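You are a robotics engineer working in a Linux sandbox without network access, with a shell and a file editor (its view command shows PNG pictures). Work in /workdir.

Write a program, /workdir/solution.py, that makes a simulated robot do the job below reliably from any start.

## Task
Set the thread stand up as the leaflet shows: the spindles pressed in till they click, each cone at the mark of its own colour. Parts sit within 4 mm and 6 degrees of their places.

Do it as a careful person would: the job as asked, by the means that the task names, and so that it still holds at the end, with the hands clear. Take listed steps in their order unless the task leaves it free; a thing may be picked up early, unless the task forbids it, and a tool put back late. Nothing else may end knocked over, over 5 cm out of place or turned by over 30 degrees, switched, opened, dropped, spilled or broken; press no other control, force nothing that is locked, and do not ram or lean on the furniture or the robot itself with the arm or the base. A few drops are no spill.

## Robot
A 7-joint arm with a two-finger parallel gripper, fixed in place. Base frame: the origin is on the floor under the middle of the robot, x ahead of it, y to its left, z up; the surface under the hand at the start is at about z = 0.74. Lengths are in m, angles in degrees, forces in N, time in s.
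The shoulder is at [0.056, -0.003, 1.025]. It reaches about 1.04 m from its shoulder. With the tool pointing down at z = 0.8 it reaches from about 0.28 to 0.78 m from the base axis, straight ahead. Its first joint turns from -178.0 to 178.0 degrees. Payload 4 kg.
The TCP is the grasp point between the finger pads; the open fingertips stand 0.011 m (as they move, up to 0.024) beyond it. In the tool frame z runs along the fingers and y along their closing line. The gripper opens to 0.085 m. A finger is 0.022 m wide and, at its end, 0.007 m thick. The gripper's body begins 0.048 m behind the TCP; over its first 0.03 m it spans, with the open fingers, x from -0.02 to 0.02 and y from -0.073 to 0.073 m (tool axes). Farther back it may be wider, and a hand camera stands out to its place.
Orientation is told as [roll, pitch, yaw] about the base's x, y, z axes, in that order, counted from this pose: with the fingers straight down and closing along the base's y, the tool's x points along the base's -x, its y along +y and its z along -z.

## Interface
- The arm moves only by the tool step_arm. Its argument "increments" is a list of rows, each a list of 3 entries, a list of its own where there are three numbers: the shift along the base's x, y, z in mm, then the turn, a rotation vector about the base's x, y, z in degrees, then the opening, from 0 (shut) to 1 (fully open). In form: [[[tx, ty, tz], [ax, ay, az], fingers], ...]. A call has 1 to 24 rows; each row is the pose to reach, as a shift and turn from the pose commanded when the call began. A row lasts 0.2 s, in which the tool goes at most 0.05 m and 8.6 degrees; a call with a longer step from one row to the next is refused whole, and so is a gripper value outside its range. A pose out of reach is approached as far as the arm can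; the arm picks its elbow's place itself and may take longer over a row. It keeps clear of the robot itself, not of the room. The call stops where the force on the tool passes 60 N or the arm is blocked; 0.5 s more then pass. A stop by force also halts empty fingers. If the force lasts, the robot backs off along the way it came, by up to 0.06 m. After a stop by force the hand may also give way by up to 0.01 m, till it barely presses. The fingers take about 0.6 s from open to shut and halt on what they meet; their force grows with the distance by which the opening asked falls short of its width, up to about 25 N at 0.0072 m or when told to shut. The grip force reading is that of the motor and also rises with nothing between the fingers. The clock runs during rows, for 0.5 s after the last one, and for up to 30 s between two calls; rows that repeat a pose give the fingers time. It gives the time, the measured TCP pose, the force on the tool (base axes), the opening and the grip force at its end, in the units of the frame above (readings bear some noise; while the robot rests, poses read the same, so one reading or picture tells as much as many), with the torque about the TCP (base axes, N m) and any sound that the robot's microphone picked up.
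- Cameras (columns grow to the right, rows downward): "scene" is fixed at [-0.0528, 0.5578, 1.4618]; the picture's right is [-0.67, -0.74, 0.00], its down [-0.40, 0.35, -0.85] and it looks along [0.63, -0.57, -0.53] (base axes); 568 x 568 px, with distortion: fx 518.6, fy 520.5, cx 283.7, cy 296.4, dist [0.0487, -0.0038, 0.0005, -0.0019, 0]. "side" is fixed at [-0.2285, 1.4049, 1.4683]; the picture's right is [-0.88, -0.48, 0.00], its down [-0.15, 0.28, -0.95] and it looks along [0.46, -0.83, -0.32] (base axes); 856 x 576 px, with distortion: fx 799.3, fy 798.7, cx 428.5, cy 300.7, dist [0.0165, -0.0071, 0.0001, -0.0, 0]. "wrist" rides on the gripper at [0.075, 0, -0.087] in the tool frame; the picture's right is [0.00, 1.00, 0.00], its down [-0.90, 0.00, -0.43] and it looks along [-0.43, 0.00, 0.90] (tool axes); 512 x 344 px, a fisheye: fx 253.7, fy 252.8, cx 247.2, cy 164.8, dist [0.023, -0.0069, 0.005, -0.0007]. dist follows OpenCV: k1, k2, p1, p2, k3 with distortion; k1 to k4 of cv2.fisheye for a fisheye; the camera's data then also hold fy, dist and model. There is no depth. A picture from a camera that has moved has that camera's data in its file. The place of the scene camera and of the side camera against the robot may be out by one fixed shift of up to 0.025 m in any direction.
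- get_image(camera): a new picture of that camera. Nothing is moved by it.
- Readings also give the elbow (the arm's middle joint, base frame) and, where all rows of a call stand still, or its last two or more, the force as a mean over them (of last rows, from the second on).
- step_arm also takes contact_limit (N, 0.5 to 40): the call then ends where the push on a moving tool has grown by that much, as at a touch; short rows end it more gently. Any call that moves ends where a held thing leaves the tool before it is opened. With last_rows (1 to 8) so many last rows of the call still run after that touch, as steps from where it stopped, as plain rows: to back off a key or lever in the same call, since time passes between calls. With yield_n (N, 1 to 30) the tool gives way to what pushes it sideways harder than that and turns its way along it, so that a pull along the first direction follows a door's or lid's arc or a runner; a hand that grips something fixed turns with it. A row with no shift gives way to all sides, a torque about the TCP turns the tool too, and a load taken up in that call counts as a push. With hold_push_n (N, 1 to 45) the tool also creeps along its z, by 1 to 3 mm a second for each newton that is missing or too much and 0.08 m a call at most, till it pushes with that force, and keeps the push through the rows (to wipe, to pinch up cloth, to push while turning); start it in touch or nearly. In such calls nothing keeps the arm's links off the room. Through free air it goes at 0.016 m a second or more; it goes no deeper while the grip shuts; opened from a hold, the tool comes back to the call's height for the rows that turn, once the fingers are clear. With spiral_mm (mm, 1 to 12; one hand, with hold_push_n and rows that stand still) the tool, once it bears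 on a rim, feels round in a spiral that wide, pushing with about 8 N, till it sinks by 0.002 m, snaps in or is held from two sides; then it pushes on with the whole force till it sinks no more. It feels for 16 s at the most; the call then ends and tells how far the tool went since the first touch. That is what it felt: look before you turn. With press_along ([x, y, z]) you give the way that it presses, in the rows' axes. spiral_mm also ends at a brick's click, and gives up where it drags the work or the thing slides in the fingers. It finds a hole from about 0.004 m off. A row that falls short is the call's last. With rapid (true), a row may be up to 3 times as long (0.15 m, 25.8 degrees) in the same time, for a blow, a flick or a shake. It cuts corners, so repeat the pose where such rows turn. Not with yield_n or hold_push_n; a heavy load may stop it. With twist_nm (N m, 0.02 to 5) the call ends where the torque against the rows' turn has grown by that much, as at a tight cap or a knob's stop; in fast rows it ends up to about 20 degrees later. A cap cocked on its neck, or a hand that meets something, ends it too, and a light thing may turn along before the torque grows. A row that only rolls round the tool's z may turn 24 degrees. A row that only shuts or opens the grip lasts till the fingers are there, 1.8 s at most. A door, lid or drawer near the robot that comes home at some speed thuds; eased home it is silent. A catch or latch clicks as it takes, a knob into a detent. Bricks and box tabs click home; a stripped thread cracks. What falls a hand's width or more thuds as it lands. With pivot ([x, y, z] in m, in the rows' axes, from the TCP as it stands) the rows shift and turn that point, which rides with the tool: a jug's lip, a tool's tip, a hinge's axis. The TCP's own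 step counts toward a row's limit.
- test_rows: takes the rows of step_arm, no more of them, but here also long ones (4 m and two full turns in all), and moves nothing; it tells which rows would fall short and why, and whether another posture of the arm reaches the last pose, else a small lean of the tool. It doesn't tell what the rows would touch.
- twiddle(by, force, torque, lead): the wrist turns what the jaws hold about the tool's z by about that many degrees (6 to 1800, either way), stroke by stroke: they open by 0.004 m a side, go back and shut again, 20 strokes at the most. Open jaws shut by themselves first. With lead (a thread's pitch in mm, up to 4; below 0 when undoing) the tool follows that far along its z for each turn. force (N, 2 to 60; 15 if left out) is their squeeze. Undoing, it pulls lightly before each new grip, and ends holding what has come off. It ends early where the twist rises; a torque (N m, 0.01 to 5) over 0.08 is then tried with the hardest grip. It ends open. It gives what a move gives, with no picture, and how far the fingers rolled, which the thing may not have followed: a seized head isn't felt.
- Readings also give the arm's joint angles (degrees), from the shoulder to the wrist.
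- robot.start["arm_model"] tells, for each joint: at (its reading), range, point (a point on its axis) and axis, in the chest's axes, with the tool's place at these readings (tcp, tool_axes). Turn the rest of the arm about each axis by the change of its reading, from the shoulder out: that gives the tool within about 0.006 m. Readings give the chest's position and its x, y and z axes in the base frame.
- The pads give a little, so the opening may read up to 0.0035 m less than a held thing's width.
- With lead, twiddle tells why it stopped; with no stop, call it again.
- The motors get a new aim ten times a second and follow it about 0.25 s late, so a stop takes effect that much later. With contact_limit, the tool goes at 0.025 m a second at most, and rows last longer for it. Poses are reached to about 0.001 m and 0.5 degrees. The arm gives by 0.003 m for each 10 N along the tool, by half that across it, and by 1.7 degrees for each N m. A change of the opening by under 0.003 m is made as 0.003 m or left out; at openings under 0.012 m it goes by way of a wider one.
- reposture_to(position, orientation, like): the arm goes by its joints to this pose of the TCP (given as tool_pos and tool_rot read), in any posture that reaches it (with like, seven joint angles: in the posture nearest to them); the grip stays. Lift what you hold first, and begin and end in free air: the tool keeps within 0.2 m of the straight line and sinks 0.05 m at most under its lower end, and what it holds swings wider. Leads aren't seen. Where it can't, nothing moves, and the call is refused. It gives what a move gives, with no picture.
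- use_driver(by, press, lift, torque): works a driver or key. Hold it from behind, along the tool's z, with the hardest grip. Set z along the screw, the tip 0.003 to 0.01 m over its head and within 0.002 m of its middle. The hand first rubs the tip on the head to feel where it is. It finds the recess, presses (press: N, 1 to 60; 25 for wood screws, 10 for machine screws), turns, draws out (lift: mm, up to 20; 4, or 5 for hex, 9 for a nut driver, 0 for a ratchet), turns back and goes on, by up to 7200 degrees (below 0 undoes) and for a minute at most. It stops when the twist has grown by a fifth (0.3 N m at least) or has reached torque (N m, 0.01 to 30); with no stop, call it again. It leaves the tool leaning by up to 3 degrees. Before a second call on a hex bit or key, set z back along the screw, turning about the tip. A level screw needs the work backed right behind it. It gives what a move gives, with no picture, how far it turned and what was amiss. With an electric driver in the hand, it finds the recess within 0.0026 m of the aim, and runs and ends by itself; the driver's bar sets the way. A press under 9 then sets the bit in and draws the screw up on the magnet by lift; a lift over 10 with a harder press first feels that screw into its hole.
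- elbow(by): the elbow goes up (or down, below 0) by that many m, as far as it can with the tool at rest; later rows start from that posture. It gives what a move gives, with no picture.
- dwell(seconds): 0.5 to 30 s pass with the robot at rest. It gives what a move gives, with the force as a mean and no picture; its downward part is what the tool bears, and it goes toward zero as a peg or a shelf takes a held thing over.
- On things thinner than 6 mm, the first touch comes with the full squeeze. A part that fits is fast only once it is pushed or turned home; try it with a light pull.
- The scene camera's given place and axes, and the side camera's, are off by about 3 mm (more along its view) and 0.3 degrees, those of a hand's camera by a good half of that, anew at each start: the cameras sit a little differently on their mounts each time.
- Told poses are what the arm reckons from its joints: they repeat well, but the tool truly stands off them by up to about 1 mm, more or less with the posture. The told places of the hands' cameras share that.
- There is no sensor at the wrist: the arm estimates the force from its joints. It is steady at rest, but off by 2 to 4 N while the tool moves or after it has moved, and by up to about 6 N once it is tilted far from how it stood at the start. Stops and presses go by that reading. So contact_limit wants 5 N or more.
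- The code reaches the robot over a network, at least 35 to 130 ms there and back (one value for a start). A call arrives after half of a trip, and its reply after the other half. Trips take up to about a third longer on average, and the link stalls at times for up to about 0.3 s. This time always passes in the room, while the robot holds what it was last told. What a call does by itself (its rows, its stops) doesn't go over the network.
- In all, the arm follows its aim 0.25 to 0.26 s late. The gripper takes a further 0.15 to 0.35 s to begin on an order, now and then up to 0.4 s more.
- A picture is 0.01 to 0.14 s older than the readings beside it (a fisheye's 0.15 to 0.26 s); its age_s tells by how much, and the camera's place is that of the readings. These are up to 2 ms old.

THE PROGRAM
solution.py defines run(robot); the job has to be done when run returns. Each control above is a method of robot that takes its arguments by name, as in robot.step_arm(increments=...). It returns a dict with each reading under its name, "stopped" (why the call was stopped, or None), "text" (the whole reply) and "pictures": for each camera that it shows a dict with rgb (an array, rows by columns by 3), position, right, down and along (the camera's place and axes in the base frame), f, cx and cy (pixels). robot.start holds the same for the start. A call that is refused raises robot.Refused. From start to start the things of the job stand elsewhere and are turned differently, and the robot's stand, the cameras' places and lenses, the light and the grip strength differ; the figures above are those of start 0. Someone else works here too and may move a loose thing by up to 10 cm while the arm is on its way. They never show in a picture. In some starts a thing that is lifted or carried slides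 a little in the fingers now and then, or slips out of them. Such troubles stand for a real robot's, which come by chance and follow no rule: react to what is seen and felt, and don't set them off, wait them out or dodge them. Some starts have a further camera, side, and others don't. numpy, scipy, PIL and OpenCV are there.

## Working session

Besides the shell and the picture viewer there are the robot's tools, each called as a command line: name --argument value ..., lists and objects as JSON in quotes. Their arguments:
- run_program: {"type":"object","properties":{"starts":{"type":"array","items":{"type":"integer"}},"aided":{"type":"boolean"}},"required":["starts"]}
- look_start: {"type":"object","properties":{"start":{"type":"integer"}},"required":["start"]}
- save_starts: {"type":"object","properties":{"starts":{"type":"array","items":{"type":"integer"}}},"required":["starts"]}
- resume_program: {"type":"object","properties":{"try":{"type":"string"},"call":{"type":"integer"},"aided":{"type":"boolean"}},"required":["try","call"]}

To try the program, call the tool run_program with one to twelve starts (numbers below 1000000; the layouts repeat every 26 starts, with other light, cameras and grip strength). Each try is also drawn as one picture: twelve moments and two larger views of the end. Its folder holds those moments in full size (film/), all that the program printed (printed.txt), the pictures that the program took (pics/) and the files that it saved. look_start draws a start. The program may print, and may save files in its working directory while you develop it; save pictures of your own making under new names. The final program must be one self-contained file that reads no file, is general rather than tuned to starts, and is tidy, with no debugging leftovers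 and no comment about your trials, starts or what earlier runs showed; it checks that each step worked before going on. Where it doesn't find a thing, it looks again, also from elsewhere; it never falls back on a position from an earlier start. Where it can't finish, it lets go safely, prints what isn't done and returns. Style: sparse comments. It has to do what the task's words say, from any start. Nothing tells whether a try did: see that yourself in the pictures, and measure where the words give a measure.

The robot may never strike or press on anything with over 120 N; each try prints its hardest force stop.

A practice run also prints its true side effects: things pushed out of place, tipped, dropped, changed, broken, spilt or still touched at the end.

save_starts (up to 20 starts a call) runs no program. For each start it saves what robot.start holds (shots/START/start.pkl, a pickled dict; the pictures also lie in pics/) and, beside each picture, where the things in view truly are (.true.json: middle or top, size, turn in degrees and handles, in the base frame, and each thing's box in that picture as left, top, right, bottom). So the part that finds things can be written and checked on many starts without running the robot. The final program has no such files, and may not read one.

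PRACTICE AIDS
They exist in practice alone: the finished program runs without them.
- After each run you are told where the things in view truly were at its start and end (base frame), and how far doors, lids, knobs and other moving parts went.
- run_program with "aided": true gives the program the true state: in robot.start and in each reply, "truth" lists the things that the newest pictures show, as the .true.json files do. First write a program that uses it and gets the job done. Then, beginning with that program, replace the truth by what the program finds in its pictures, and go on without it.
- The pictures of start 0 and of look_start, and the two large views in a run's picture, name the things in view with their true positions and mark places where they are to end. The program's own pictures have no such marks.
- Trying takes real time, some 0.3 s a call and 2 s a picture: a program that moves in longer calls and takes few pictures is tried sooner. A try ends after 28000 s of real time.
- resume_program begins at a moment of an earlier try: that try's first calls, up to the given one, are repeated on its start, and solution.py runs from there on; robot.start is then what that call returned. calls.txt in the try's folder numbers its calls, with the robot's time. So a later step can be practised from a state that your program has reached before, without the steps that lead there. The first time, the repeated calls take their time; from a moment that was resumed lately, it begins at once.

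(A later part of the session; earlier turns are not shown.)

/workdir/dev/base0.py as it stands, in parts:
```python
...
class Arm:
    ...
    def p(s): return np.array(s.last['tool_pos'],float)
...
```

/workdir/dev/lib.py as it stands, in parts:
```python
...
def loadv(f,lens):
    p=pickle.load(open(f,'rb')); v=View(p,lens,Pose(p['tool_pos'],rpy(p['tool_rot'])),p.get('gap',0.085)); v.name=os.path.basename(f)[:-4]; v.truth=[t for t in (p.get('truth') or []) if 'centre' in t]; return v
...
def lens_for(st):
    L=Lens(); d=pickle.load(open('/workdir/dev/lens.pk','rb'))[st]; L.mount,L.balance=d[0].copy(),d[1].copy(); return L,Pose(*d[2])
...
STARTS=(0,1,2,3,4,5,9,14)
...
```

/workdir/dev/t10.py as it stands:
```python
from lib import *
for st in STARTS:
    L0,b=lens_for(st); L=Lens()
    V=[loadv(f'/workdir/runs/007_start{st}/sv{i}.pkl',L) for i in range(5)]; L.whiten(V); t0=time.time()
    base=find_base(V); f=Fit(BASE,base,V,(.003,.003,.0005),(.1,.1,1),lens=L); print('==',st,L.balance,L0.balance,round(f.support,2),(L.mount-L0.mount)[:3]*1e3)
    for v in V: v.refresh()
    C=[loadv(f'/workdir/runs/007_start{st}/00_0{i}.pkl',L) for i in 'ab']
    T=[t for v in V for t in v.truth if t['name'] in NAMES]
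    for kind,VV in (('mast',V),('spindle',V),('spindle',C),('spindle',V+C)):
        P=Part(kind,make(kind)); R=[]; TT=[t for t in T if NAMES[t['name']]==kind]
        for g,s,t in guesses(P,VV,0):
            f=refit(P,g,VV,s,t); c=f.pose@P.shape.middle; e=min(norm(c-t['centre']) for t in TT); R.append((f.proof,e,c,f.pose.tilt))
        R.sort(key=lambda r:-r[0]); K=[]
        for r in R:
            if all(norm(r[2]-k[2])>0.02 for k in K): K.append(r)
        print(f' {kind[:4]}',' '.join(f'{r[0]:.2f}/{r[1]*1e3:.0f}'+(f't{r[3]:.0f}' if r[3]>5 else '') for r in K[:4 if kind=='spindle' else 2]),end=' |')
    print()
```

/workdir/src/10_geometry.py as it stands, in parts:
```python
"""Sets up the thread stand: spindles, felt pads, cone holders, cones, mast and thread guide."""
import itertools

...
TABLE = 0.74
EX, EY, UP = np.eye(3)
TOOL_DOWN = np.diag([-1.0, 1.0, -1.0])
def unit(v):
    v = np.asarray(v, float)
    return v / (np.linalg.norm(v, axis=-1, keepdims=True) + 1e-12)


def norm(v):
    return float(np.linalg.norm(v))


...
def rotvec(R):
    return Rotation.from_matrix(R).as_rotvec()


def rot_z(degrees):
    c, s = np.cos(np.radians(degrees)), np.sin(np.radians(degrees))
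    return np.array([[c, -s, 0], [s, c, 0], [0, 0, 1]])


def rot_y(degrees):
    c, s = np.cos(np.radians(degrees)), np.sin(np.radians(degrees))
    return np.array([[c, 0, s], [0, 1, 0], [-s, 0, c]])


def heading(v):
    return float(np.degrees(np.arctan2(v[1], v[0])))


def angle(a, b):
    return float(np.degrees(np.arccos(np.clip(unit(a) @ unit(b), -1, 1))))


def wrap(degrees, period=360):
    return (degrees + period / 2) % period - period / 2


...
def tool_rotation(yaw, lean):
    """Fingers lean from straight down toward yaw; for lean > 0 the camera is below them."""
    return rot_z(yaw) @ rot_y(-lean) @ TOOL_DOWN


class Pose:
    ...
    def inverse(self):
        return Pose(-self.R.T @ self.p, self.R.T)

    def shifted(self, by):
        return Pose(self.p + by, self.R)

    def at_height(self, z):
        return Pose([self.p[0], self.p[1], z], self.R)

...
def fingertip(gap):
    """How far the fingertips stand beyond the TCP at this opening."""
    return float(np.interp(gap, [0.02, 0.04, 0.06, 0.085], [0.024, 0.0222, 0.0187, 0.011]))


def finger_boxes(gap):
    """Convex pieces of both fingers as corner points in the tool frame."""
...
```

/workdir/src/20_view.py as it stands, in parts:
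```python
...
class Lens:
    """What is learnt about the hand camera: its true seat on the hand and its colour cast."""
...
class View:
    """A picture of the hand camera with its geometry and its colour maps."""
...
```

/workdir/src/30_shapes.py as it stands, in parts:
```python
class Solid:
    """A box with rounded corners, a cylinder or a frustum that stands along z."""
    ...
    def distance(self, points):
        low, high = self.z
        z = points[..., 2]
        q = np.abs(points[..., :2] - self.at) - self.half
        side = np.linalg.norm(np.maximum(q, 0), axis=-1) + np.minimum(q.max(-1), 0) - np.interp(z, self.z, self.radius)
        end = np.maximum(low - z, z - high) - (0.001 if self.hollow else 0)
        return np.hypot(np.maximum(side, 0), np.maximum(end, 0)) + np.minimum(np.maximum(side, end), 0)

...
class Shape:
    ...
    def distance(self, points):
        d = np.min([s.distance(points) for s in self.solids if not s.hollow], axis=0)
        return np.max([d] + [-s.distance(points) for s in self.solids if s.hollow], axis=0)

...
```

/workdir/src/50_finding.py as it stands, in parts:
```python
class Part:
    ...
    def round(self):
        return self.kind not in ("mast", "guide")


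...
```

```bash
cd /workdir
cat > src/60_arm.py <<'E'


SHOULDER = np.array([0.06, 0.0, 1.025])
UPPER_ARM, FOREARM, WRIST = 0.4208, 0.3143, 0.3095
JOINT_LIMITS = np.array([170, 120, 165, 138, 160, 110, 166])
FULL_GAP = 0.085


class Setback(Exception):
    """A step did not work out, but may be tried again."""


def azimuth(p):
    return heading(p - SHOULDER)


def tool_at(joints):
    upper = rot_z(joints[0]) @ rot_y(joints[1])
    fore = upper @ rot_z(-joints[2]) @ rot_y(joints[3])
    hand = fore @ rot_z(-joints[4]) @ rot_y(joints[5]) @ rot_z(180 - joints[6])
    return Pose(SHOULDER + UPPER_ARM * upper[:, 2] + FOREARM * fore[:, 2] + WRIST * hand[:, 2], hand)


def joints_for(tool, swivel, flip):
    """Joint angles for a tool pose with the elbow swung aside by swivel degrees, or None."""
    wrist = tool.p - WRIST * tool.axis - SHOULDER
    span = norm(wrist)
    if not 0.26 < span < UPPER_ARM + FOREARM - 0.016:
        return None
    ahead = wrist / span
    aside = rot_z(heading(ahead)) @ EY
    out = np.cos(np.radians(swivel)) * np.cross(ahead, aside) + np.sin(np.radians(swivel)) * aside
    cosine = (UPPER_ARM ** 2 + span ** 2 - FOREARM ** 2) / (2 * UPPER_ARM * span)
    upper = cosine * ahead + np.sqrt(1 - cosine ** 2) * out
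    joints, frame = [], np.eye(3)
    for link, way, sign in ((upper, 1, 1), (wrist - UPPER_ARM * upper, -1, 1), (tool.axis, -1, flip)):
        local = frame.T @ link
        around, bend = heading(sign * local), sign * angle(local, UP)
        joints += [way * around, bend]
        frame = frame @ rot_z(around) @ rot_y(bend)
    joints = np.array(joints + [-heading(frame.T @ -tool.R[:, 0])])
    return joints if (np.abs(joints) < JOINT_LIMITS).all() else None


def posture(tools, near=None):
    """The easiest posture for the first pose from which the others can be reached in a line: its strain and joints."""
    best = (np.inf, None)
    for flip, swivel in itertools.product((1, -1), (0, -15, 15, -30, 30, -50, 50)):
        strain = abs(swivel) / 30 + (flip < 0) / 2
        if strain > best[0]:
            continue
        chain = [joints_for(tool, swivel, flip) for tool in tools]
        if any(joints is None or np.abs(joints - chain[0]).max() > 70 for joints in chain[:1] + chain):
            continue
        strain += sum(max(0, 20 - abs(joints[5])) / 10 for joints in chain)
        if near is not None:
            strain += np.abs(chain[0] - near).max() / 100
        best = min(best, (strain, chain[0]), key=lambda option: option[0])
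    return best


class Arm:
    """The robot's controls, in terms of tool poses."""

    def __init__(self, robot):
        self.robot, self.lens, self.clicked = robot, Lens(), False
        self.note(robot.start)
        self.aim, self.opening = self.tool, self.gap

    def note(self, reply, goal=None):
        R = Rotation.from_euler("xyz", reply["tool_rot"], degrees=True).as_matrix()
        self.tool = Pose(reply["tool_pos"], R @ TOOL_DOWN)
        self.gap, self.joints = reply["finger_gap"], np.array(reply["joint angles"])
        self.stopped = reply.get("stopped") or ""
        self.clicked |= any(word in str(reply.get("heard")) for word in ("snap", "click"))
        self.arrived = goal is not None and not self.stopped and norm(goal.p - self.tool.p) < 0.004
        self.aim = goal if self.arrived else self.tool
        return self.arrived

    def move(self, goal, opening=None, step=0.04, rest=1, **options):
        """Goes in a straight line; tells whether the tool got there."""
        self.opening = self.opening if opening is None else opening
        shift, spin = 1000 * (goal.p - self.aim.p), np.degrees(rotvec(goal.R @ self.aim.R.T))
        count = int(np.clip(np.ceil(max(norm(shift) / 1000 / step, norm(spin) / 8)), 1, 24 - rest))
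        shares = [min(1, (i + 1) / count) for i in range(count + rest)]
        rows = [[(s * shift).tolist(), (s * spin).tolist(), float(min(1, self.opening / FULL_GAP))] for s in shares]
        return self.note(self.robot.step_arm(increments=rows, **options), goal)

    def fingers(self, opening):
        self.move(self.aim, opening)

    def feel_down(self, force, radius):
        """Presses down and searches in a spiral for a way in."""
        self.move(self.aim, rest=2, hold_push_n=force, spiral_mm=radius, press_along=[0, 0, -1])
        self.aim = self.tool

    def swing(self, goal, joints):
        """Goes by the joints; tells whether the tool got there."""
        angles = Rotation.from_matrix(goal.R @ TOOL_DOWN).as_euler("xyz", degrees=True)
        try:
            reply = self.robot.reposture_to(position=goal.p.tolist(), orientation=angles.tolist(), like=joints.tolist())
        except self.robot.Refused:
            self.stopped = ""
            return False
        return self.note(reply, goal)

    def look(self):
        return View(self.robot.get_image(camera="wrist")["pictures"]["wrist"], self.lens, self.tool, self.gap)
E
cat > src/70_planning.py <<'E'


@functools.lru_cache
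def hand_balls(gap):
    """Balls that cover the hand, as rows of centre and radius in the tool frame."""
    balls = []
    for corners in finger_boxes(gap):
        points = np.vstack([(corners + np.roll(corners, k, 0)) / 2 for k in (0, 2)])
        balls += [(*p, 0) for p in points]
    balls += [(0, y, -0.07, 0.021) for y in (-0.03, 0, 0.03)]
    balls += [(0, 0, z, 0.046) for z in np.arange(-0.105, -0.34, -0.03)]
    balls += [(0.08, 0, -0.1, 0.027), (0.05, 0, -0.12, 0.015), (-0.05, 0, -0.11, 0.026)]
    return np.array(balls + [(0.058, y, -0.165, 0.024) for y in (-0.03, 0, 0.03)])


def clearance(balls, tools, things):
    """The least room between the things and the balls, carried through these tool poses."""
    points, radii = np.vstack([tool @ balls[:, :3] for tool in tools]), np.tile(balls[:, 3], len(tools))
    room = 0.05
    for shape, pose in things:
        near = np.linalg.norm(points - pose @ shape.middle, axis=1) - radii < shape.size + room
        if near.any():
            room = min(room, (shape.distance(pose.inverse() @ points[near]) - radii[near]).min())
    return room


def lowest(balls, tools):
    return min(((tool @ balls[:, :3])[:, 2] - balls[:, 3]).min() for tool in tools)


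def stance_cost(tool, lift, gap, things):
    """How awkward it is for the hand to come straight down to this pose; infinite where it cannot."""
    strain, _ = posture([tool.shifted(lift * UP), tool])
    balls = hand_balls(gap)
    if strain == np.inf or lowest(balls[balls[:, 2] < -0.03], [tool]) < TABLE + 0.02:
        return np.inf
    room = clearance(balls, [tool.shifted(z * UP) for z in np.linspace(0, lift, 4)], things)
    return np.inf if room < 0.003 else strain + 300 * max(0, 0.018 - room)


def bearing_cost(tool):
    """The hand works best with its camera on the robot's side."""
    return abs(wrap(heading(tool.R @ EY) - 90 - azimuth(tool.p) - 25)) / 60


def cheapest(options, extra):
    """Of (cost, option) pairs, the one whose cost with extra(option) is least, as such a pair."""
    best = (np.inf, None)
    for cost, option in sorted(options, key=lambda pair: pair[0]):
        if cost >= best[0]:
            break
        best = min(best, (cost + extra(option), option), key=lambda pair: pair[0])
    return best


# heights: where on its axis a part is gripped; bite: how far the fingertips pass that point; lean: of the hand to that axis
Grip = collections.namedtuple("Grip", "heights bite width opening lean lift")
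GRIPS = {"spindle": Grip((0.08, 0.068), 0.022, 0.009, 0.03, 15, 0.06),
         "pad": Grip((0.003,), 0.007, 0.0465, 0.066, 20, 0.05),
         "holder": Grip((0.028,), 0.012, 0.028, 0.048, 15, 0.06),
         "cone": Grip((0.07, 0.082), 0.014, 0.045, 0.066, 15, 0.06),
         "mast": Grip((0.23, 0.165), 0.022, 0.012, 0.036, 20, 0.05),
         "guide": Grip((0.015,), 0.008, 0.024, 0.044, 15, 0.05)}
Grasp = collections.namedtuple("Grasp", "pose held height lean")


def grasps(part):
    """The ways to take a part between the fingers, each with its cost."""
    grip, shape = GRIPS[part.kind], part.shape
    poses = [part.pose]
    if part.kind in ("mast", "pad"):
        poses.append(part.pose @ Pose([0, 0, shape.height], rot_y(180)))
    rolls = {"guide": (0,), "mast": (0, 90, 180, 270)}.get(part.kind, range(0, 360, 10))
    floor = (part.pose @ shape.skin)[:, 2].min()
    if part.kind == "pad" and TABLE + 0.011 < floor < TABLE + 0.018:
        floor = TABLE + 0.006
    for pose, roll in itertools.product(poses, rolls):
        if part.round and pose.tilt > 20:
            pose = Pose(pose.p, rot_z(heading(pose.axis)) @ rot_y(pose.tilt))
        pose = pose @ Pose([0, 0, 0], rot_z(roll))
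        for (rank, height), lean in itertools.product(enumerate(grip.heights), range(-175, 180, 5)):
            R = pose.R @ tool_rotation(0, lean)
            if -R[2, 2] < 0.6 or (part.kind == "guide" and not 0 <= lean <= 45):
                continue
            point = pose @ [0, 0, height]
            dip = 0.011 * abs(R[2, 0]) + (grip.width / 2 + 0.007) * abs(R[2, 1])
            bite = min(grip.bite, (point[2] - floor - 0.001 - dip) / -R[2, 2])
            if bite + 0.011 * abs(R[2, 0]) < 0.0015 or (part.kind == "pad" and bite < 0.0005):
                continue
            tool = Pose(point - (fingertip(grip.width) - bite) * R[:, 2], R)
            cost = abs(abs(lean) - grip.lean) / 15 + 2 * (lean < 0) + 3 * abs(R[2, 1]) + 150 * (grip.bite - bite)
            sideways = pose.tilt > 45
            cost += (rank != (sideways and part.kind != "cone")) + bearing_cost(tool) * (0.3 if sideways else 1)
            yield cost, Grasp(pose, tool.inverse() @ pose, height, lean)


def route(start, joints, goal, goal_joints, balls, things):
    """Poses with their joints by which the arm can swing to the goal, clear of all things and fairly low."""
    room = min(0.02, clearance(balls, [start, goal], things) - 0.002)
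    floor = min(TABLE + 0.05, lowest(balls, [start, goal]) - 0.003)

    def aside(tool, height, radius):
        out = (tool.p - SHOULDER) * (1, 1, 0)
        return tool.at_height(max(tool.p[2], height)).shifted(-unit(out) * max(0, norm(out) - radius))

    def clear(a, qa, b, qb):
        errors = a.p - tool_at(qa).p, b.p - tool_at(qb).p
        shares = np.linspace(0, 1, int(max(norm(b.p - a.p) / 0.012, np.abs(qb - qa).max() / 4)) + 3)
        tools = [tool_at(qa + s * (qb - qa)).shifted((1 - s) * errors[0] + s * errors[1]) for s in shares]
        return lowest(balls, tools) > floor and clearance(balls, tools, things) > room

    low = min(start.p[2], goal.p[2])
    for rise, radius in sorted(itertools.product((0, 0.04, 0.08, 0.13, 0.19, 0.26, 0.34), (1, 0.52, 0.42)),
                               key=lambda way: way[0] + (0.06 if way[1] < 1 else 0) + (0.03 if way[1] < 0.5 else 0)):
        path = [(start, joints)]
        for end, inward in ((start, 1), (start, radius), (goal, radius), (goal, 1)):
            stop = aside(end, low + rise, inward)
            if min(norm(stop.p - path[-1][0].p), norm(stop.p - goal.p)) > 0.01:
                _, q = posture([stop], joints if end is start else goal_joints)
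                path += [(stop, q)] if q is not None else []
        path.append((goal, goal_joints))
        if all(clear(*a, *b) for a, b in zip(path, path[1:])):
            return path[1:]
    return None
E
sed -i 's/^import itertools/import collections\nimport functools\nimport itertools/' src/10_geometry.py
cat > dev/t13.py <<'E'
from lib import *
# leaflet dims
for st in STARTS:
    L,b=lens_for(st); V=[loadv(f'/workdir/runs/007_start{st}/sv{i}.pkl',L) for i in range(5)]
    t=[t for v in V for t in v.truth if 'eaflet' in t['name'] or 'nstruc' in t['name']][0]
    R=rot_z(t['yaw']+90); g=Pose(np.r_[t['centre'][:2],.74]+R@[-.0965,0,0],R@rot_y(20))
    for W,H,tl in ((.21,.283,20),(.21,.297,27),(.21,.31,32)):
        sh=Shape(Solid('white',(0,H),half=(.001,W))); g=Pose(g.p,R@rot_y(tl))
        f=Fit(sh,g,V,(.01,.01,.002),(.3,4,2)); print(st,(f.pose.p-g.p)*1e3,round(f.pose.tilt,1),round(f.support,2),end=' | ')
    print(f.pose.p-b.p)
print(t)
q=np.array([-34.0,14.4,3.9,89.0,-8.1,63.3,-151.5]); T=tool_at(q); print(T.p,Rotation.from_matrix(T.R@TOOL_DOWN).as_euler('xyz',degrees=True),posture([T]))
E
cd dev && python t13.py
```

```text
Traceback (most recent call last):
  File "/workdir/dev/t13.py", line 5, in <module>
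    t=[t for v in V for t in v.truth if 'eaflet' in t['name'] or 'nstruc' in t['name']][0]
      ~~~~~~~~~~~~~~~~~~~~~~~~~~~~~~~~~~~~~~~~~~~~~~~~~~~~~~~~~~~~~~~~~~~~~~~~~~~~~~~~~^^^
IndexError: list index out of range
```

```bash
cd /workdir; ls; ls src dev; wc -l src/*.py; cat src/10_geometry.py src/20_view.py
```

```text
dev
pics
runs
shots
solution.py
src
start0
tab.py
v
dev:
base0.py
camlib.py
dims.py
kin.py
lens.pk
lib.py
m1.py
m2.py
mont.py
rel.py
shapes_dims_old.py
t1.py
t10.py
t11.py
t12.py
t13.py
t2.py
t3.py
t4.py
t5.py
t6.py
t7.py
t8.py
t9.py
z1.py

src:
10_geometry.py
20_view.py
30_shapes.py
40_fitting.py
50_finding.py
60_arm.py
70_planning.py
  113 src/10_geometry.py
  134 src/20_view.py
  100 src/30_shapes.py
  120 src/40_fitting.py
  162 src/50_finding.py
  108 src/60_arm.py
  124 src/70_planning.py
  861 total
"""Sets up the thread stand: spindles, felt pads, cone holders, cones, mast and thread guide."""
import collections
import functools
import itertools

import cv2
import numpy as np
from scipy.spatial.transform import Rotation

TABLE = 0.74
EX, EY, UP = np.eye(3)
TOOL_DOWN = np.diag([-1.0, 1.0, -1.0])


def unit(v):
    v = np.asarray(v, float)
    return v / (np.linalg.norm(v, axis=-1, keepdims=True) + 1e-12)


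def norm(v):
    return float(np.linalg.norm(v))


def turn(rotvec):
    return Rotation.from_rotvec(rotvec).as_matrix()


def rotvec(R):
    return Rotation.from_matrix(R).as_rotvec()


def rot_z(degrees):
    c, s = np.cos(np.radians(degrees)), np.sin(np.radians(degrees))
    return np.array([[c, -s, 0], [s, c, 0], [0, 0, 1]])


def rot_y(degrees):
    c, s = np.cos(np.radians(degrees)), np.sin(np.radians(degrees))
    return np.array([[c, 0, s], [0, 1, 0], [-s, 0, c]])


def heading(v):
    return float(np.degrees(np.arctan2(v[1], v[0])))


def angle(a, b):
    return float(np.degrees(np.arccos(np.clip(unit(a) @ unit(b), -1, 1))))


def wrap(degrees, period=360):
    return (degrees + period / 2) % period - period / 2


def align(a, b):
    """The shortest rotation that takes direction a to direction b."""
    return turn(unit(np.cross(a, b)) * np.radians(angle(a, b)))


def tool_rotation(yaw, lean):
    """Fingers lean from straight down toward yaw; for lean > 0 the camera is below them."""
    return rot_z(yaw) @ rot_y(-lean) @ TOOL_DOWN


class Pose:
    def __init__(self, p, R=np.eye(3)):
        self.p, self.R = np.array(p, float), np.array(R, float)

    def __matmul__(self, other):
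        if isinstance(other, Pose):
            return Pose(self.p + self.R @ other.p, self.R @ other.R)
        return np.asarray(other, float) @ self.R.T + self.p

    def inverse(self):
        return Pose(-self.R.T @ self.p, self.R.T)

    def shifted(self, by):
        return Pose(self.p + by, self.R)

    def at_height(self, z):
        return Pose([self.p[0], self.p[1], z], self.R)

    def toward(self, other, share):
        return Pose(self.p + share * (other.p - self.p), turn(share * rotvec(other.R @ self.R.T)) @ self.R)

    @property
    def axis(self):
        return self.R[:, 2]

    @property
    def yaw(self):
        return heading(self.R[:, 0])

    @property
    def tilt(self):
        return angle(self.axis, UP)


def fingertip(gap):
    """How far the fingertips stand beyond the TCP at this opening."""
    return float(np.interp(gap, [0.02, 0.04, 0.06, 0.085], [0.024, 0.0222, 0.0187, 0.011]))


def finger_boxes(gap):
    """Convex pieces of both fingers as corner points in the tool frame."""
    y, z = gap / 2, fingertip(gap)
    pieces = [(0.011, [(y, z), (y + 0.007, z), (y + 0.008, z - 0.038), (y, z - 0.038)]),
              (0.008, [(y + 0.007, z - 0.017), (y + 0.014, z - 0.021), (y + 0.017, z - 0.04), (y + 0.007, z - 0.04)]),
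              (0.0135, [(y + 0.002, z - 0.038), (y + 0.016, z - 0.038), (y + 0.033, z - 0.051), (y + 0.03, z - 0.061),
                        (y + 0.002, z - 0.05)]),
              (0.0195, [(y + 0.001, z - 0.042), (y + 0.013, z - 0.04), (0.021, -0.079), (0.006, -0.079)]),
              (0.0135, [(y + 0.021, z - 0.05), (y + 0.033, z - 0.052), (0.071, -0.085), (0.04, -0.09)])]
    return [np.array([(sx * x, side * a, b) for a, b in section for sx in (-1, 1)])
            for x, section in pieces for side in (-1, 1)]


def ramp(x, low, high):
    return np.clip((x - low) / (high - low), 0, 1)


def sample(image, uv):
    uv = uv.astype(np.float32)
    return cv2.remap(image, uv[..., 0], uv[..., 1], cv2.INTER_LINEAR, borderMode=cv2.BORDER_CONSTANT)


class Lens:
    """What is learnt about the hand camera: its true seat on the hand and its colour cast."""

    def __init__(self):
        self.mount = np.zeros(6)
        self.balance = np.ones(3, np.float32)

    def whiten(self, views):
        """Takes the palest pixels, those of the base and the leaflet, to be white."""
        pixels = np.vstack([view.shot["rgb"].reshape(-1, 3) for view in views])
        pixels = pixels[pixels.max(1) < 250]
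        white = pixels[pixels[:, 2] >= np.percentile(pixels[:, 2], 96)].mean(0)
        self.balance = (white.mean() / white).astype(np.float32)
        for view in views:
            view.refresh()


class View:
    """A picture of the hand camera with its geometry and its colour maps."""

    def __init__(self, shot, lens, tool, gap):
        self.shot, self.lens, self.tool, self.gap = shot, lens, tool, gap
        u, _, vt = np.linalg.svd(np.array([shot["right"], shot["down"], shot["along"]], float).T)
        self.told = Pose(shot["position"], u @ vt)
        self.focal = np.array([shot["f"], shot.get("fy", shot["f"])])
        self.centre = np.array([shot["cx"], shot["cy"]])
        self.k = np.array(shot["dist"], float)
        self.refresh()

    def place(self):
        self.eye = self.told @ Pose(self.lens.mount[:3], turn(self.lens.mount[3:]))

    def refresh(self):
        self.place()
        self.rgb = cv2.GaussianBlur(self.shot["rgb"].astype(np.float32) * self.lens.balance / 255, (0, 0), 0.6)
        self.free = self.unmasked()
        self.level = float(np.percentile(self.rgb.max(2)[self.free > 0], 60))
        self.hsv = cv2.cvtColor(self.rgb, cv2.COLOR_RGB2HSV)
        self.maps = {}

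    def stretch(self, t):
        k, t2 = self.k, t * t
        return 1 + t2 * (k[0] + t2 * (k[1] + t2 * (k[2] + t2 * k[3])))

    def project(self, points):
        q = (points - self.eye.p) @ self.eye.R
        r = np.hypot(q[..., 0], q[..., 1]) + 1e-12
        t = np.minimum(np.arctan2(r, q[..., 2]), 1.5)
        return q[..., :2] * (t * self.stretch(t) / r)[..., None] * self.focal + self.centre

    def ray(self, uv):
        m = (np.asarray(uv, float) - self.centre) / self.focal
        t = d = np.linalg.norm(m, axis=-1) + 1e-12
        for _ in range(6):
            t = d / self.stretch(t)
        return np.concatenate([m * (np.sin(t) / d)[..., None], np.cos(t)[..., None]], -1) @ self.eye.R.T

    def hit(self, uv, z):
        ray = self.ray(uv)
        return self.eye.p + ray * ((z - self.eye.p[2]) / np.minimum(ray[..., 2], -1e-3))[..., None]

    def pixel_size(self, point):
        return norm(point - self.eye.p) / self.focal[0]

    def sees(self, points):
        return sample(self.free, self.project(np.atleast_2d(points))[None])[0] > 0.99

    def unmasked(self):
        """1 where the picture shows the room rather than the hand or the lens's rim."""
        h, w = self.shot["rgb"].shape[:2]
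        mask = np.zeros((h, w), np.uint8)
        cv2.circle(mask, tuple(int(c) for c in self.centre), int(1.08 * self.focal[0]), 1, -1)
        palm = np.array(list(itertools.product((-0.02, 0.02), (-0.045, 0.045), (-0.064, -0.075))))
        share = np.linspace(0, 1, 7)[:, None, None, None]
        for corners in finger_boxes(self.gap) + [palm]:
            lines = (share * corners[:, None] + (1 - share) * corners[None]).reshape(-1, 3)
            hull = cv2.convexHull(np.round(self.project(self.tool @ lines)).astype(np.int32))
            cv2.fillConvexPoly(mask, hull, 0)
        return cv2.erode(mask, np.ones((3, 3), np.uint8)).astype(np.float32)

    def paint(self, name):
        """How surely each pixel has this colour, from 0 to 1."""
        if name not in self.maps:
            hue, sat, val = self.hsv[..., 0], self.hsv[..., 1], self.hsv[..., 2] / self.level
            if name == "black":
                sure = ramp(val, 0.55, 0.38) * ramp(sat * val, 0.17, 0.12)
            elif name == "vivid":
                sure = ramp(sat, 0.25, 0.4)
            elif name == "metal":
                sure = ramp(sat * val, 0.31, 0.22) * ramp(val, 0.25, 0.4)
            elif name == "white":
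                sure = ramp(val, 0.55, 0.7) * ramp(sat, 0.28, 0.18)
            else:
                middle, spread, pale = HUES[name]
                sure = ramp(np.abs(wrap(hue - middle)), spread + 2.5, spread - 2.5) * ramp(sat, pale - 0.08, pale + 0.08)
                sure *= ramp(val, 0.1, 0.16)
            self.maps[name] = (sure * self.free).astype(np.float32)
        return self.maps[name]

    def grain(self):
        """Strength and direction of the picture's edges, as the two parts of the doubled angle."""
        if "grain" not in self.maps:
            gx, gy = (cv2.Sobel(self.rgb, -1, *d) / 4 for d in ((1, 0), (0, 1)))
            terms = [cv2.GaussianBlur(t.sum(2), (0, 0), 0.8) for t in (gx * gx - gy * gy, 2 * gx * gy, gx * gx + gy * gy)]
            faint = 0.08 * (self.rgb.mean(2) + 0.2 * self.level)
            self.maps["grain"] = np.dstack(terms[:2]) * (self.free / (terms[2] + faint ** 2))[..., None]
        return self.maps["grain"]

    def blobs(self, name, z, least, most):
        """Places at height z of the patches of one colour whose area lies between least and most."""
        mask = cv2.morphologyEx((self.paint(name) > 0.5).astype(np.uint8), cv2.MORPH_OPEN, np.ones((2, 2), np.uint8))
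        _, _, stats, middles = cv2.connectedComponentsWithStats(mask)
        places = self.hit(middles[1:] - 0.5, z)
        areas = stats[1:, cv2.CC_STAT_AREA] * (np.linalg.norm(places - self.eye.p, axis=1) / self.focal[0]) ** 2
        return [p for p, a in zip(places, areas) if least < a < most and on_table(p)]


HUES = {"teal": (185, 25, 0.25), "pink": (332, 17, 0.27), "red": (359, 13, 0.25), "yellow": (52, 13.5, 0.45),
        "brass": (45, 11, 0.55)}


def on_table(p):
    return (0.25 < p[..., 0]) & (np.hypot(p[..., 0], p[..., 1]) < 1.0)
```

```bash
cd /workdir; cat src/30_shapes.py src/40_fitting.py
```

```text
class Solid:
    """A box with rounded corners, a cylinder or a frustum that stands along z."""

    def __init__(self, paint, z, radius=0.0, half=(0.0, 0.0), at=(0.0, 0.0), hollow=False, rims=(True, True)):
        self.paint, self.z, self.hollow, self.rims = paint, z, hollow, rims
        self.radius = np.broadcast_to(radius, 2).astype(float)
        self.half, self.at = np.array(half, float), np.array(at, float)

    def distance(self, points):
        low, high = self.z
        z = points[..., 2]
        q = np.abs(points[..., :2] - self.at) - self.half
        side = np.linalg.norm(np.maximum(q, 0), axis=-1) + np.minimum(q.max(-1), 0) - np.interp(z, self.z, self.radius)
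        end = np.maximum(low - z, z - high) - (0.001 if self.hollow else 0)
        return np.hypot(np.maximum(side, 0), np.maximum(end, 0)) + np.minimum(np.maximum(side, end), 0)

    def ring(self, end):
        r = self.radius[end]
        arc = np.linspace(0, 90, 1 if r == 0 else 7) if self.half.any() else np.arange(0, 90, 7.5)
        corners = [self.half * sign + r * rot_z(90 * k + a)[:2, 0]
                   for k, sign in enumerate(((1, 1), (-1, 1), (-1, -1), (1, -1))) for a in arc]
        return np.column_stack([corners + self.at, np.full(len(corners), self.z[end])])

    def edges(self):
        """Rows of point, stretch of edge, the normals of the two faces that meet there, and whether it is sharp."""
        rings = self.ring(0), self.ring(1)
        walls = unit(np.cross(np.roll(rings[0], -1, 0) - rings[0], rings[1] - rings[0])) * (-1 if self.hollow else 1)
        lines = [(a, b, wall, cap, True) for ring, cap, shown in zip(rings, (-UP, UP), self.rims) if shown
                 for a, b, wall in zip(ring, np.roll(ring, -1, 0), walls)]
        if self.z[1] - self.z[0] > 0.004 and not self.hollow:
            lines += [(a, b, one, other, one @ other < 0.5) for a, b, one, other in zip(*rings, walls, np.roll(walls, 1, 0))]
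        rows = []
        for a, b, one, other, sharp in lines:
            n = int(np.clip(norm(b - a) / 0.003 + 0.37, 1, 40))
            rows += [np.r_[a + (b - a) * (i + 0.5) / n, (b - a) / n, one, other, sharp] for i in range(n)]
        return np.array(rows)


def patch(paint, z, radius=0.0, half=(0.0, 0.0), at=(0.0, 0.0)):
    """A mark or a blind hole on an upper face."""
    return Solid(paint, (z - 1e-4, z), radius, half, at, rims=(False, True))


class Shape:
    def __init__(self, *solids):
        self.solids = [solid for solid in solids if solid.z[1] - solid.z[0] > 0.001]
        edges = [solid.edges() for solid in solids]
        self.paints = np.repeat([solid.paint for solid in solids], [len(e) for e in edges])
        self.edges = np.vstack(edges)
        self.height = max(solid.z[1] for solid in solids)
        self.middle = np.array([0, 0, self.height / 2])
        self.size = np.linalg.norm(self.edges[:, :3] - self.middle, axis=1).max()
        _, spread = np.unique(np.round(self.edges[:, :3] / 0.008), axis=0, return_index=True)
        self.skin = self.edges[spread, :3]

    def distance(self, points):
        d = np.min([s.distance(points) for s in self.solids if not s.hollow], axis=0)
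        return np.max([d] + [-s.distance(points) for s in self.solids if s.hollow], axis=0)

    def hides(self, points, eye):
        """Whether this shape stands between the points and the eye, all in its own frame."""
        ways = unit(eye - points)
        nearest = ((self.middle - points) * ways).sum(1)
        near = np.linalg.norm(points + ways * nearest[:, None] - self.middle, axis=1) < self.size
        steps = np.maximum(nearest[near] - self.size, 0)[:, None] + np.geomspace(0.001, min(2 * self.size, 0.2), 24)
        near[near] = (self.distance(points[near, None] + ways[near, None] * steps[..., None]) < -0.0003).any(1)
        return near


COLOURS = ("yellow", "pink", "teal")
SLOTS = (-0.1, 0.0, 0.1)
PLATE, MARK_X, SOCKET_X, SOCKET_TOP, EYE_X = 0.02, -0.039, 0.06, 0.047, -0.058
UPPER, LOWER = dict(rims=(False, True)), dict(rims=(True, False))

BASE = Shape(Solid("white", (0, PLATE), 0.02, (0.0449, 0.1298), (0.014, 0), **UPPER),
             Solid("any", (PLATE, SOCKET_TOP), half=(0.0137, 0.0137), at=(SOCKET_X, 0), **UPPER),
             patch("dark", SOCKET_TOP, half=(0.0064, 0.0064), at=(SOCKET_X, 0)),
             *[patch("dark", PLATE, 0.00455, at=(0, y)) for y in SLOTS],
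             *[patch("vivid", PLATE, half=(0.008, 0.022), at=(MARK_X, y)) for y in SLOTS])
SPINDLE = Shape(Solid("brass", (0, 0.004), (0.003, 0.0044), **LOWER), Solid("brass", (0.004, 0.014), 0.0044, **UPPER),
                Solid("metal", (0.014, 0.0926), 0.0044, **UPPER), Solid("any", (0.0926, 0.094), (0.0044, 0.0033), **UPPER))
PAD = Shape(Solid("red", (0, 0.006), 0.0248), Solid("red", (0, 0.006), 0.0052, hollow=True))
HOLDER = Shape(Solid("black", (0, 0.045), (0.0157, 0.0119)), patch("dark", 0.045, 0.0049))
MAST = Shape(Solid("metal", (0, 0.25), half=(0.00585, 0.00585)))


def cone_shape(colour):
    return Shape(Solid("any", (0, 0.009), 0.0205, **LOWER), Solid(colour, (0.009, 0.0142), (0.021, 0.0271), **LOWER),
                 Solid(colour, (0.0142, 0.0942), (0.0271, 0.0185)), Solid(colour, (0.0942, 0.096), (0.0185, 0.013), **UPPER),
                 Solid("any", (0.096, 0.108), (0.013, 0.0119), **UPPER), patch("dark", 0.108, 0.0088))


def guide_shape(colours):
    return Shape(Solid("black", (0, 0.0235), half=(0.0117, 0.0117)),
                 Solid("black", (0, 0.0072), half=(0.014, 0.005), at=(-0.0255, 0)),
                 Solid("black", (0, 0.0072), half=(0.0044, 0.105), at=(-0.0437, 0)),
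                 *[Solid(colour, (0, 0.0062), radius, at=(EYE_X, y), hollow=hollow)
                   for colour, y in zip(colours, SLOTS) for radius, hollow in ((0.0108, False), (0.0048, True))])


def outline(shape, pose, view, screens=()):
    """Visible edge points of a shape: places, pixels, outward picture normals, lengths in pixels and paints."""
    eye = pose.inverse() @ view.eye.p
    points, run, one, other, sharp = np.split(shape.edges, [3, 6, 9, 12], axis=1)
    facing = ((eye - points) * one).sum(1) > 0, ((eye - points) * other).sum(1) > 0
    rim = facing[0] != facing[1]
    i = np.flatnonzero(rim | (facing[0] & (sharp[:, 0] > 0)))
    i = i[view.sees(pose @ points[i])] if len(i) else i
    i = i[~shape.hides(points[i], eye)]
    for screen, place in screens:
        i = i[~screen.hides((place.inverse() @ pose) @ points[i], place.inverse() @ view.eye.p)]
    places = pose @ points[i]
    uv = view.project(places)
    along = view.project(pose @ (points[i] + run[i] / 10)) - uv
    across = unit(along)[:, ::-1] * (1, -1)
    outward = view.project(pose @ (points[i] + 1e-4 * (one[i] + other[i]))) - uv
    across *= np.where((across * outward).sum(1) < 0, -1, 1)[:, None]
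    flat = np.isin(shape.paints[i], ("dark", "vivid"))
    return places, uv, across, 10 * np.linalg.norm(along, axis=1), np.where(rim[i] | flat, shape.paints[i], "crease")


def find_edges(view, uv, across, paints, reach, keep=4):
    """The strongest colour steps along each normal that suit the paint: offsets in pixels and strengths."""
    steps = np.arange(-reach - 3, reach + 3.1, 0.5)
    lines = uv[:, None] + steps[:, None] * across[:, None]
    along = across[:, None, ::-1] * (1, -1)
    before, middle, after = (sample(view.rgb, lines + a * along) for a in (-1.2, 0, 1.2))
    colour = (before + middle + after) / 3
    grey = colour.mean(-1) + 0.2 * view.level
    step = np.linalg.norm(colour[:, 7:-3] - colour[:, 3:-7], axis=-1)
    peak = (step[:, 1:-1] >= step[:, :-2]) & (step[:, 1:-1] > step[:, 2:])
    at = steps[6:-6] + 0.25 * (step[:, 2:] - step[:, :-2]) / np.maximum(2 * step[:, 1:-1] - step[:, 2:] - step[:, :-2], 1e-6)
    contrast = (step[:, 1:-1] / grey[:, 6:-6]) ** 2
    skew = (np.linalg.norm(after - before, axis=-1)[:, 6:-6] / grey[:, 6:-6]) ** 2
    strength = peak * contrast / (contrast + 3 * skew + 0.08 ** 2) * (sample(view.free, lines)[:, 6:-6] > 0.99)
    deep, inner, outer = np.s_[:, :-12], np.s_[:, 2:-10], np.s_[:, 10:-2]
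    for paint in set(paints) - {"any", "crease"}:
        i = paints == paint
        if paint in ("dark", "black"):
            strength[i] *= ramp(grey[i][outer] / grey[i][inner], 1.0, 1.15)
        if paint != "dark":
            sure = sample(view.paint(paint), lines[i])
            lead = np.maximum(sure[deep], sure[inner]) - {"black": 0.3, "metal": 0}.get(paint, 0.9) * sure[outer]
            strength[i] *= 0.05 + 0.95 * np.clip(1.5 * lead, 0, 1)
    order = np.argsort(-strength * np.exp(-0.5 * (steps[6:-6] / reach) ** 2), axis=1)[:, :keep]
    return np.take_along_axis(at, order, 1), np.take_along_axis(strength, order, 1)


def best_shift(slope, at, strength, weight, prior, blur):
    """The change of the unknowns, in standard deviations, that lays most of the outline on edges."""
    def match(u, width):
        miss = at - (u @ slope.T)[..., None]
        return miss, strength * np.exp(-0.5 * (miss / width) ** 2)

    def merit(u, width):
        return np.log1p(match(u, width)[1].max(-1) / 0.1) @ weight - 0.5 * ((u + prior) ** 2).sum(1)

    u = np.zeros((1, len(prior)))
    if blur > 2:
        tries = np.vstack([u, np.random.default_rng(0).normal(size=(300, len(prior)))])
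        u = np.vstack([u, tries[np.argsort(-merit(tries, blur))[:12]]])
    for width in np.geomspace(blur, 1, 9):
        miss, like = match(u, width)
        share = like / (like.sum(-1, keepdims=True) + 0.1) * weight[:, None] / width ** 2
        stiffness = (share.sum(-1)[:, None] * slope.T) @ slope + np.eye(len(prior))
        u = u + np.linalg.solve(stiffness, ((share * miss).sum(-1) @ slope - u - prior)[..., None])[..., 0]
    u = u[np.argmax(merit(u, 1))]
    return u, match(u, 1.3)[1].max(-1)


class Fit:
    """The pose of a shape that best suits the edges in some views, and the share of its outline that they bear out."""

    def __init__(self, shape, guess, views, shift, tilt, axes=np.eye(3), pivot=None, screens=(), lens=None, rounds=3):
        self.pose, self.support, self.lengths, self.by_view = guess, 0.0, np.zeros(len(views)), np.zeros(len(views))
        pivot = guess @ shape.middle if pivot is None else pivot
        spread = np.r_[np.broadcast_to(shift, 3), np.radians(np.broadcast_to(tilt, 3))]
        if lens:
            spread, mount = np.r_[spread, [0.003] * 3, [0.005] * 3], lens.mount.copy()
        u = np.zeros(len(spread))
        for number in range(rounds):
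            rows = [self.measure(shape, view, screens, spread, axes, pivot + axes @ (u * spread)[:3], number) for view in views]
            if not any(rows):
                return
            slope, at, strength, length, across = (np.concatenate(column) for column in zip(*filter(None, rows)))
            blur = np.clip(np.median(np.linalg.norm(slope, axis=1)) / 3, 2.01, 5) if number == 0 else 2
            change, agree = best_shift(slope, at, strength, length / 10, u, blur)
            u += change
            R = turn(axes @ (u * spread)[3:6])
            self.pose = Pose(pivot + axes @ (u * spread)[:3] + R @ (guess.p - pivot), R @ guess.R)
            if lens:
                lens.mount = mount + (u * spread)[6:]
                for view in views:
                    view.place()
        owner = np.repeat(range(len(views)), [len(row[0]) if row else 0 for row in rows])
        self.lengths = np.bincount(owner, length, len(views))
        for i, total in enumerate(self.lengths + 10):
            mine = length * (owner == i)
            share = agree @ mine / total
            self.by_view[i] = max(0, share - norm((agree - share) * mine @ across) / total)
        self.support = float(self.by_view @ self.lengths / self.lengths.sum())

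    @property
    def proof(self):
        """Support that a single picture cannot give by chance."""
        return (self.support + sorted([0, 0, *self.by_view])[-2]) / 2

    def measure(self, shape, view, screens, spread, axes, pivot, number):
        places, uv, across, length, paints = outline(shape, self.pose, view, screens)
        if len(places) < 3:
            return None
        pull = np.stack([((view.project(places + 1e-4 * e) - uv) * across).sum(1) for e in np.eye(3)], 1) / 1e-4
        slope = np.hstack([pull @ axes, np.cross(places - pivot, pull) @ axes,
                           -pull @ view.eye.R, -np.cross(places - view.eye.p, pull) @ view.eye.R])[:, :len(spread)] * spread
        reach = np.clip(2.5 * np.linalg.norm(slope, axis=1).max(), 4, 40 if number == 0 else 8 if number == 1 else 4)
        at, strength = find_edges(view, uv, across, paints, round(reach))
        noise = np.hypot(0.5, 0.00025 * np.linalg.norm(pull, axis=1))[:, None]
        return slope / noise, at / noise, strength, np.minimum(length, 8) * np.where(paints == "crease", 0.3, 1), across
```

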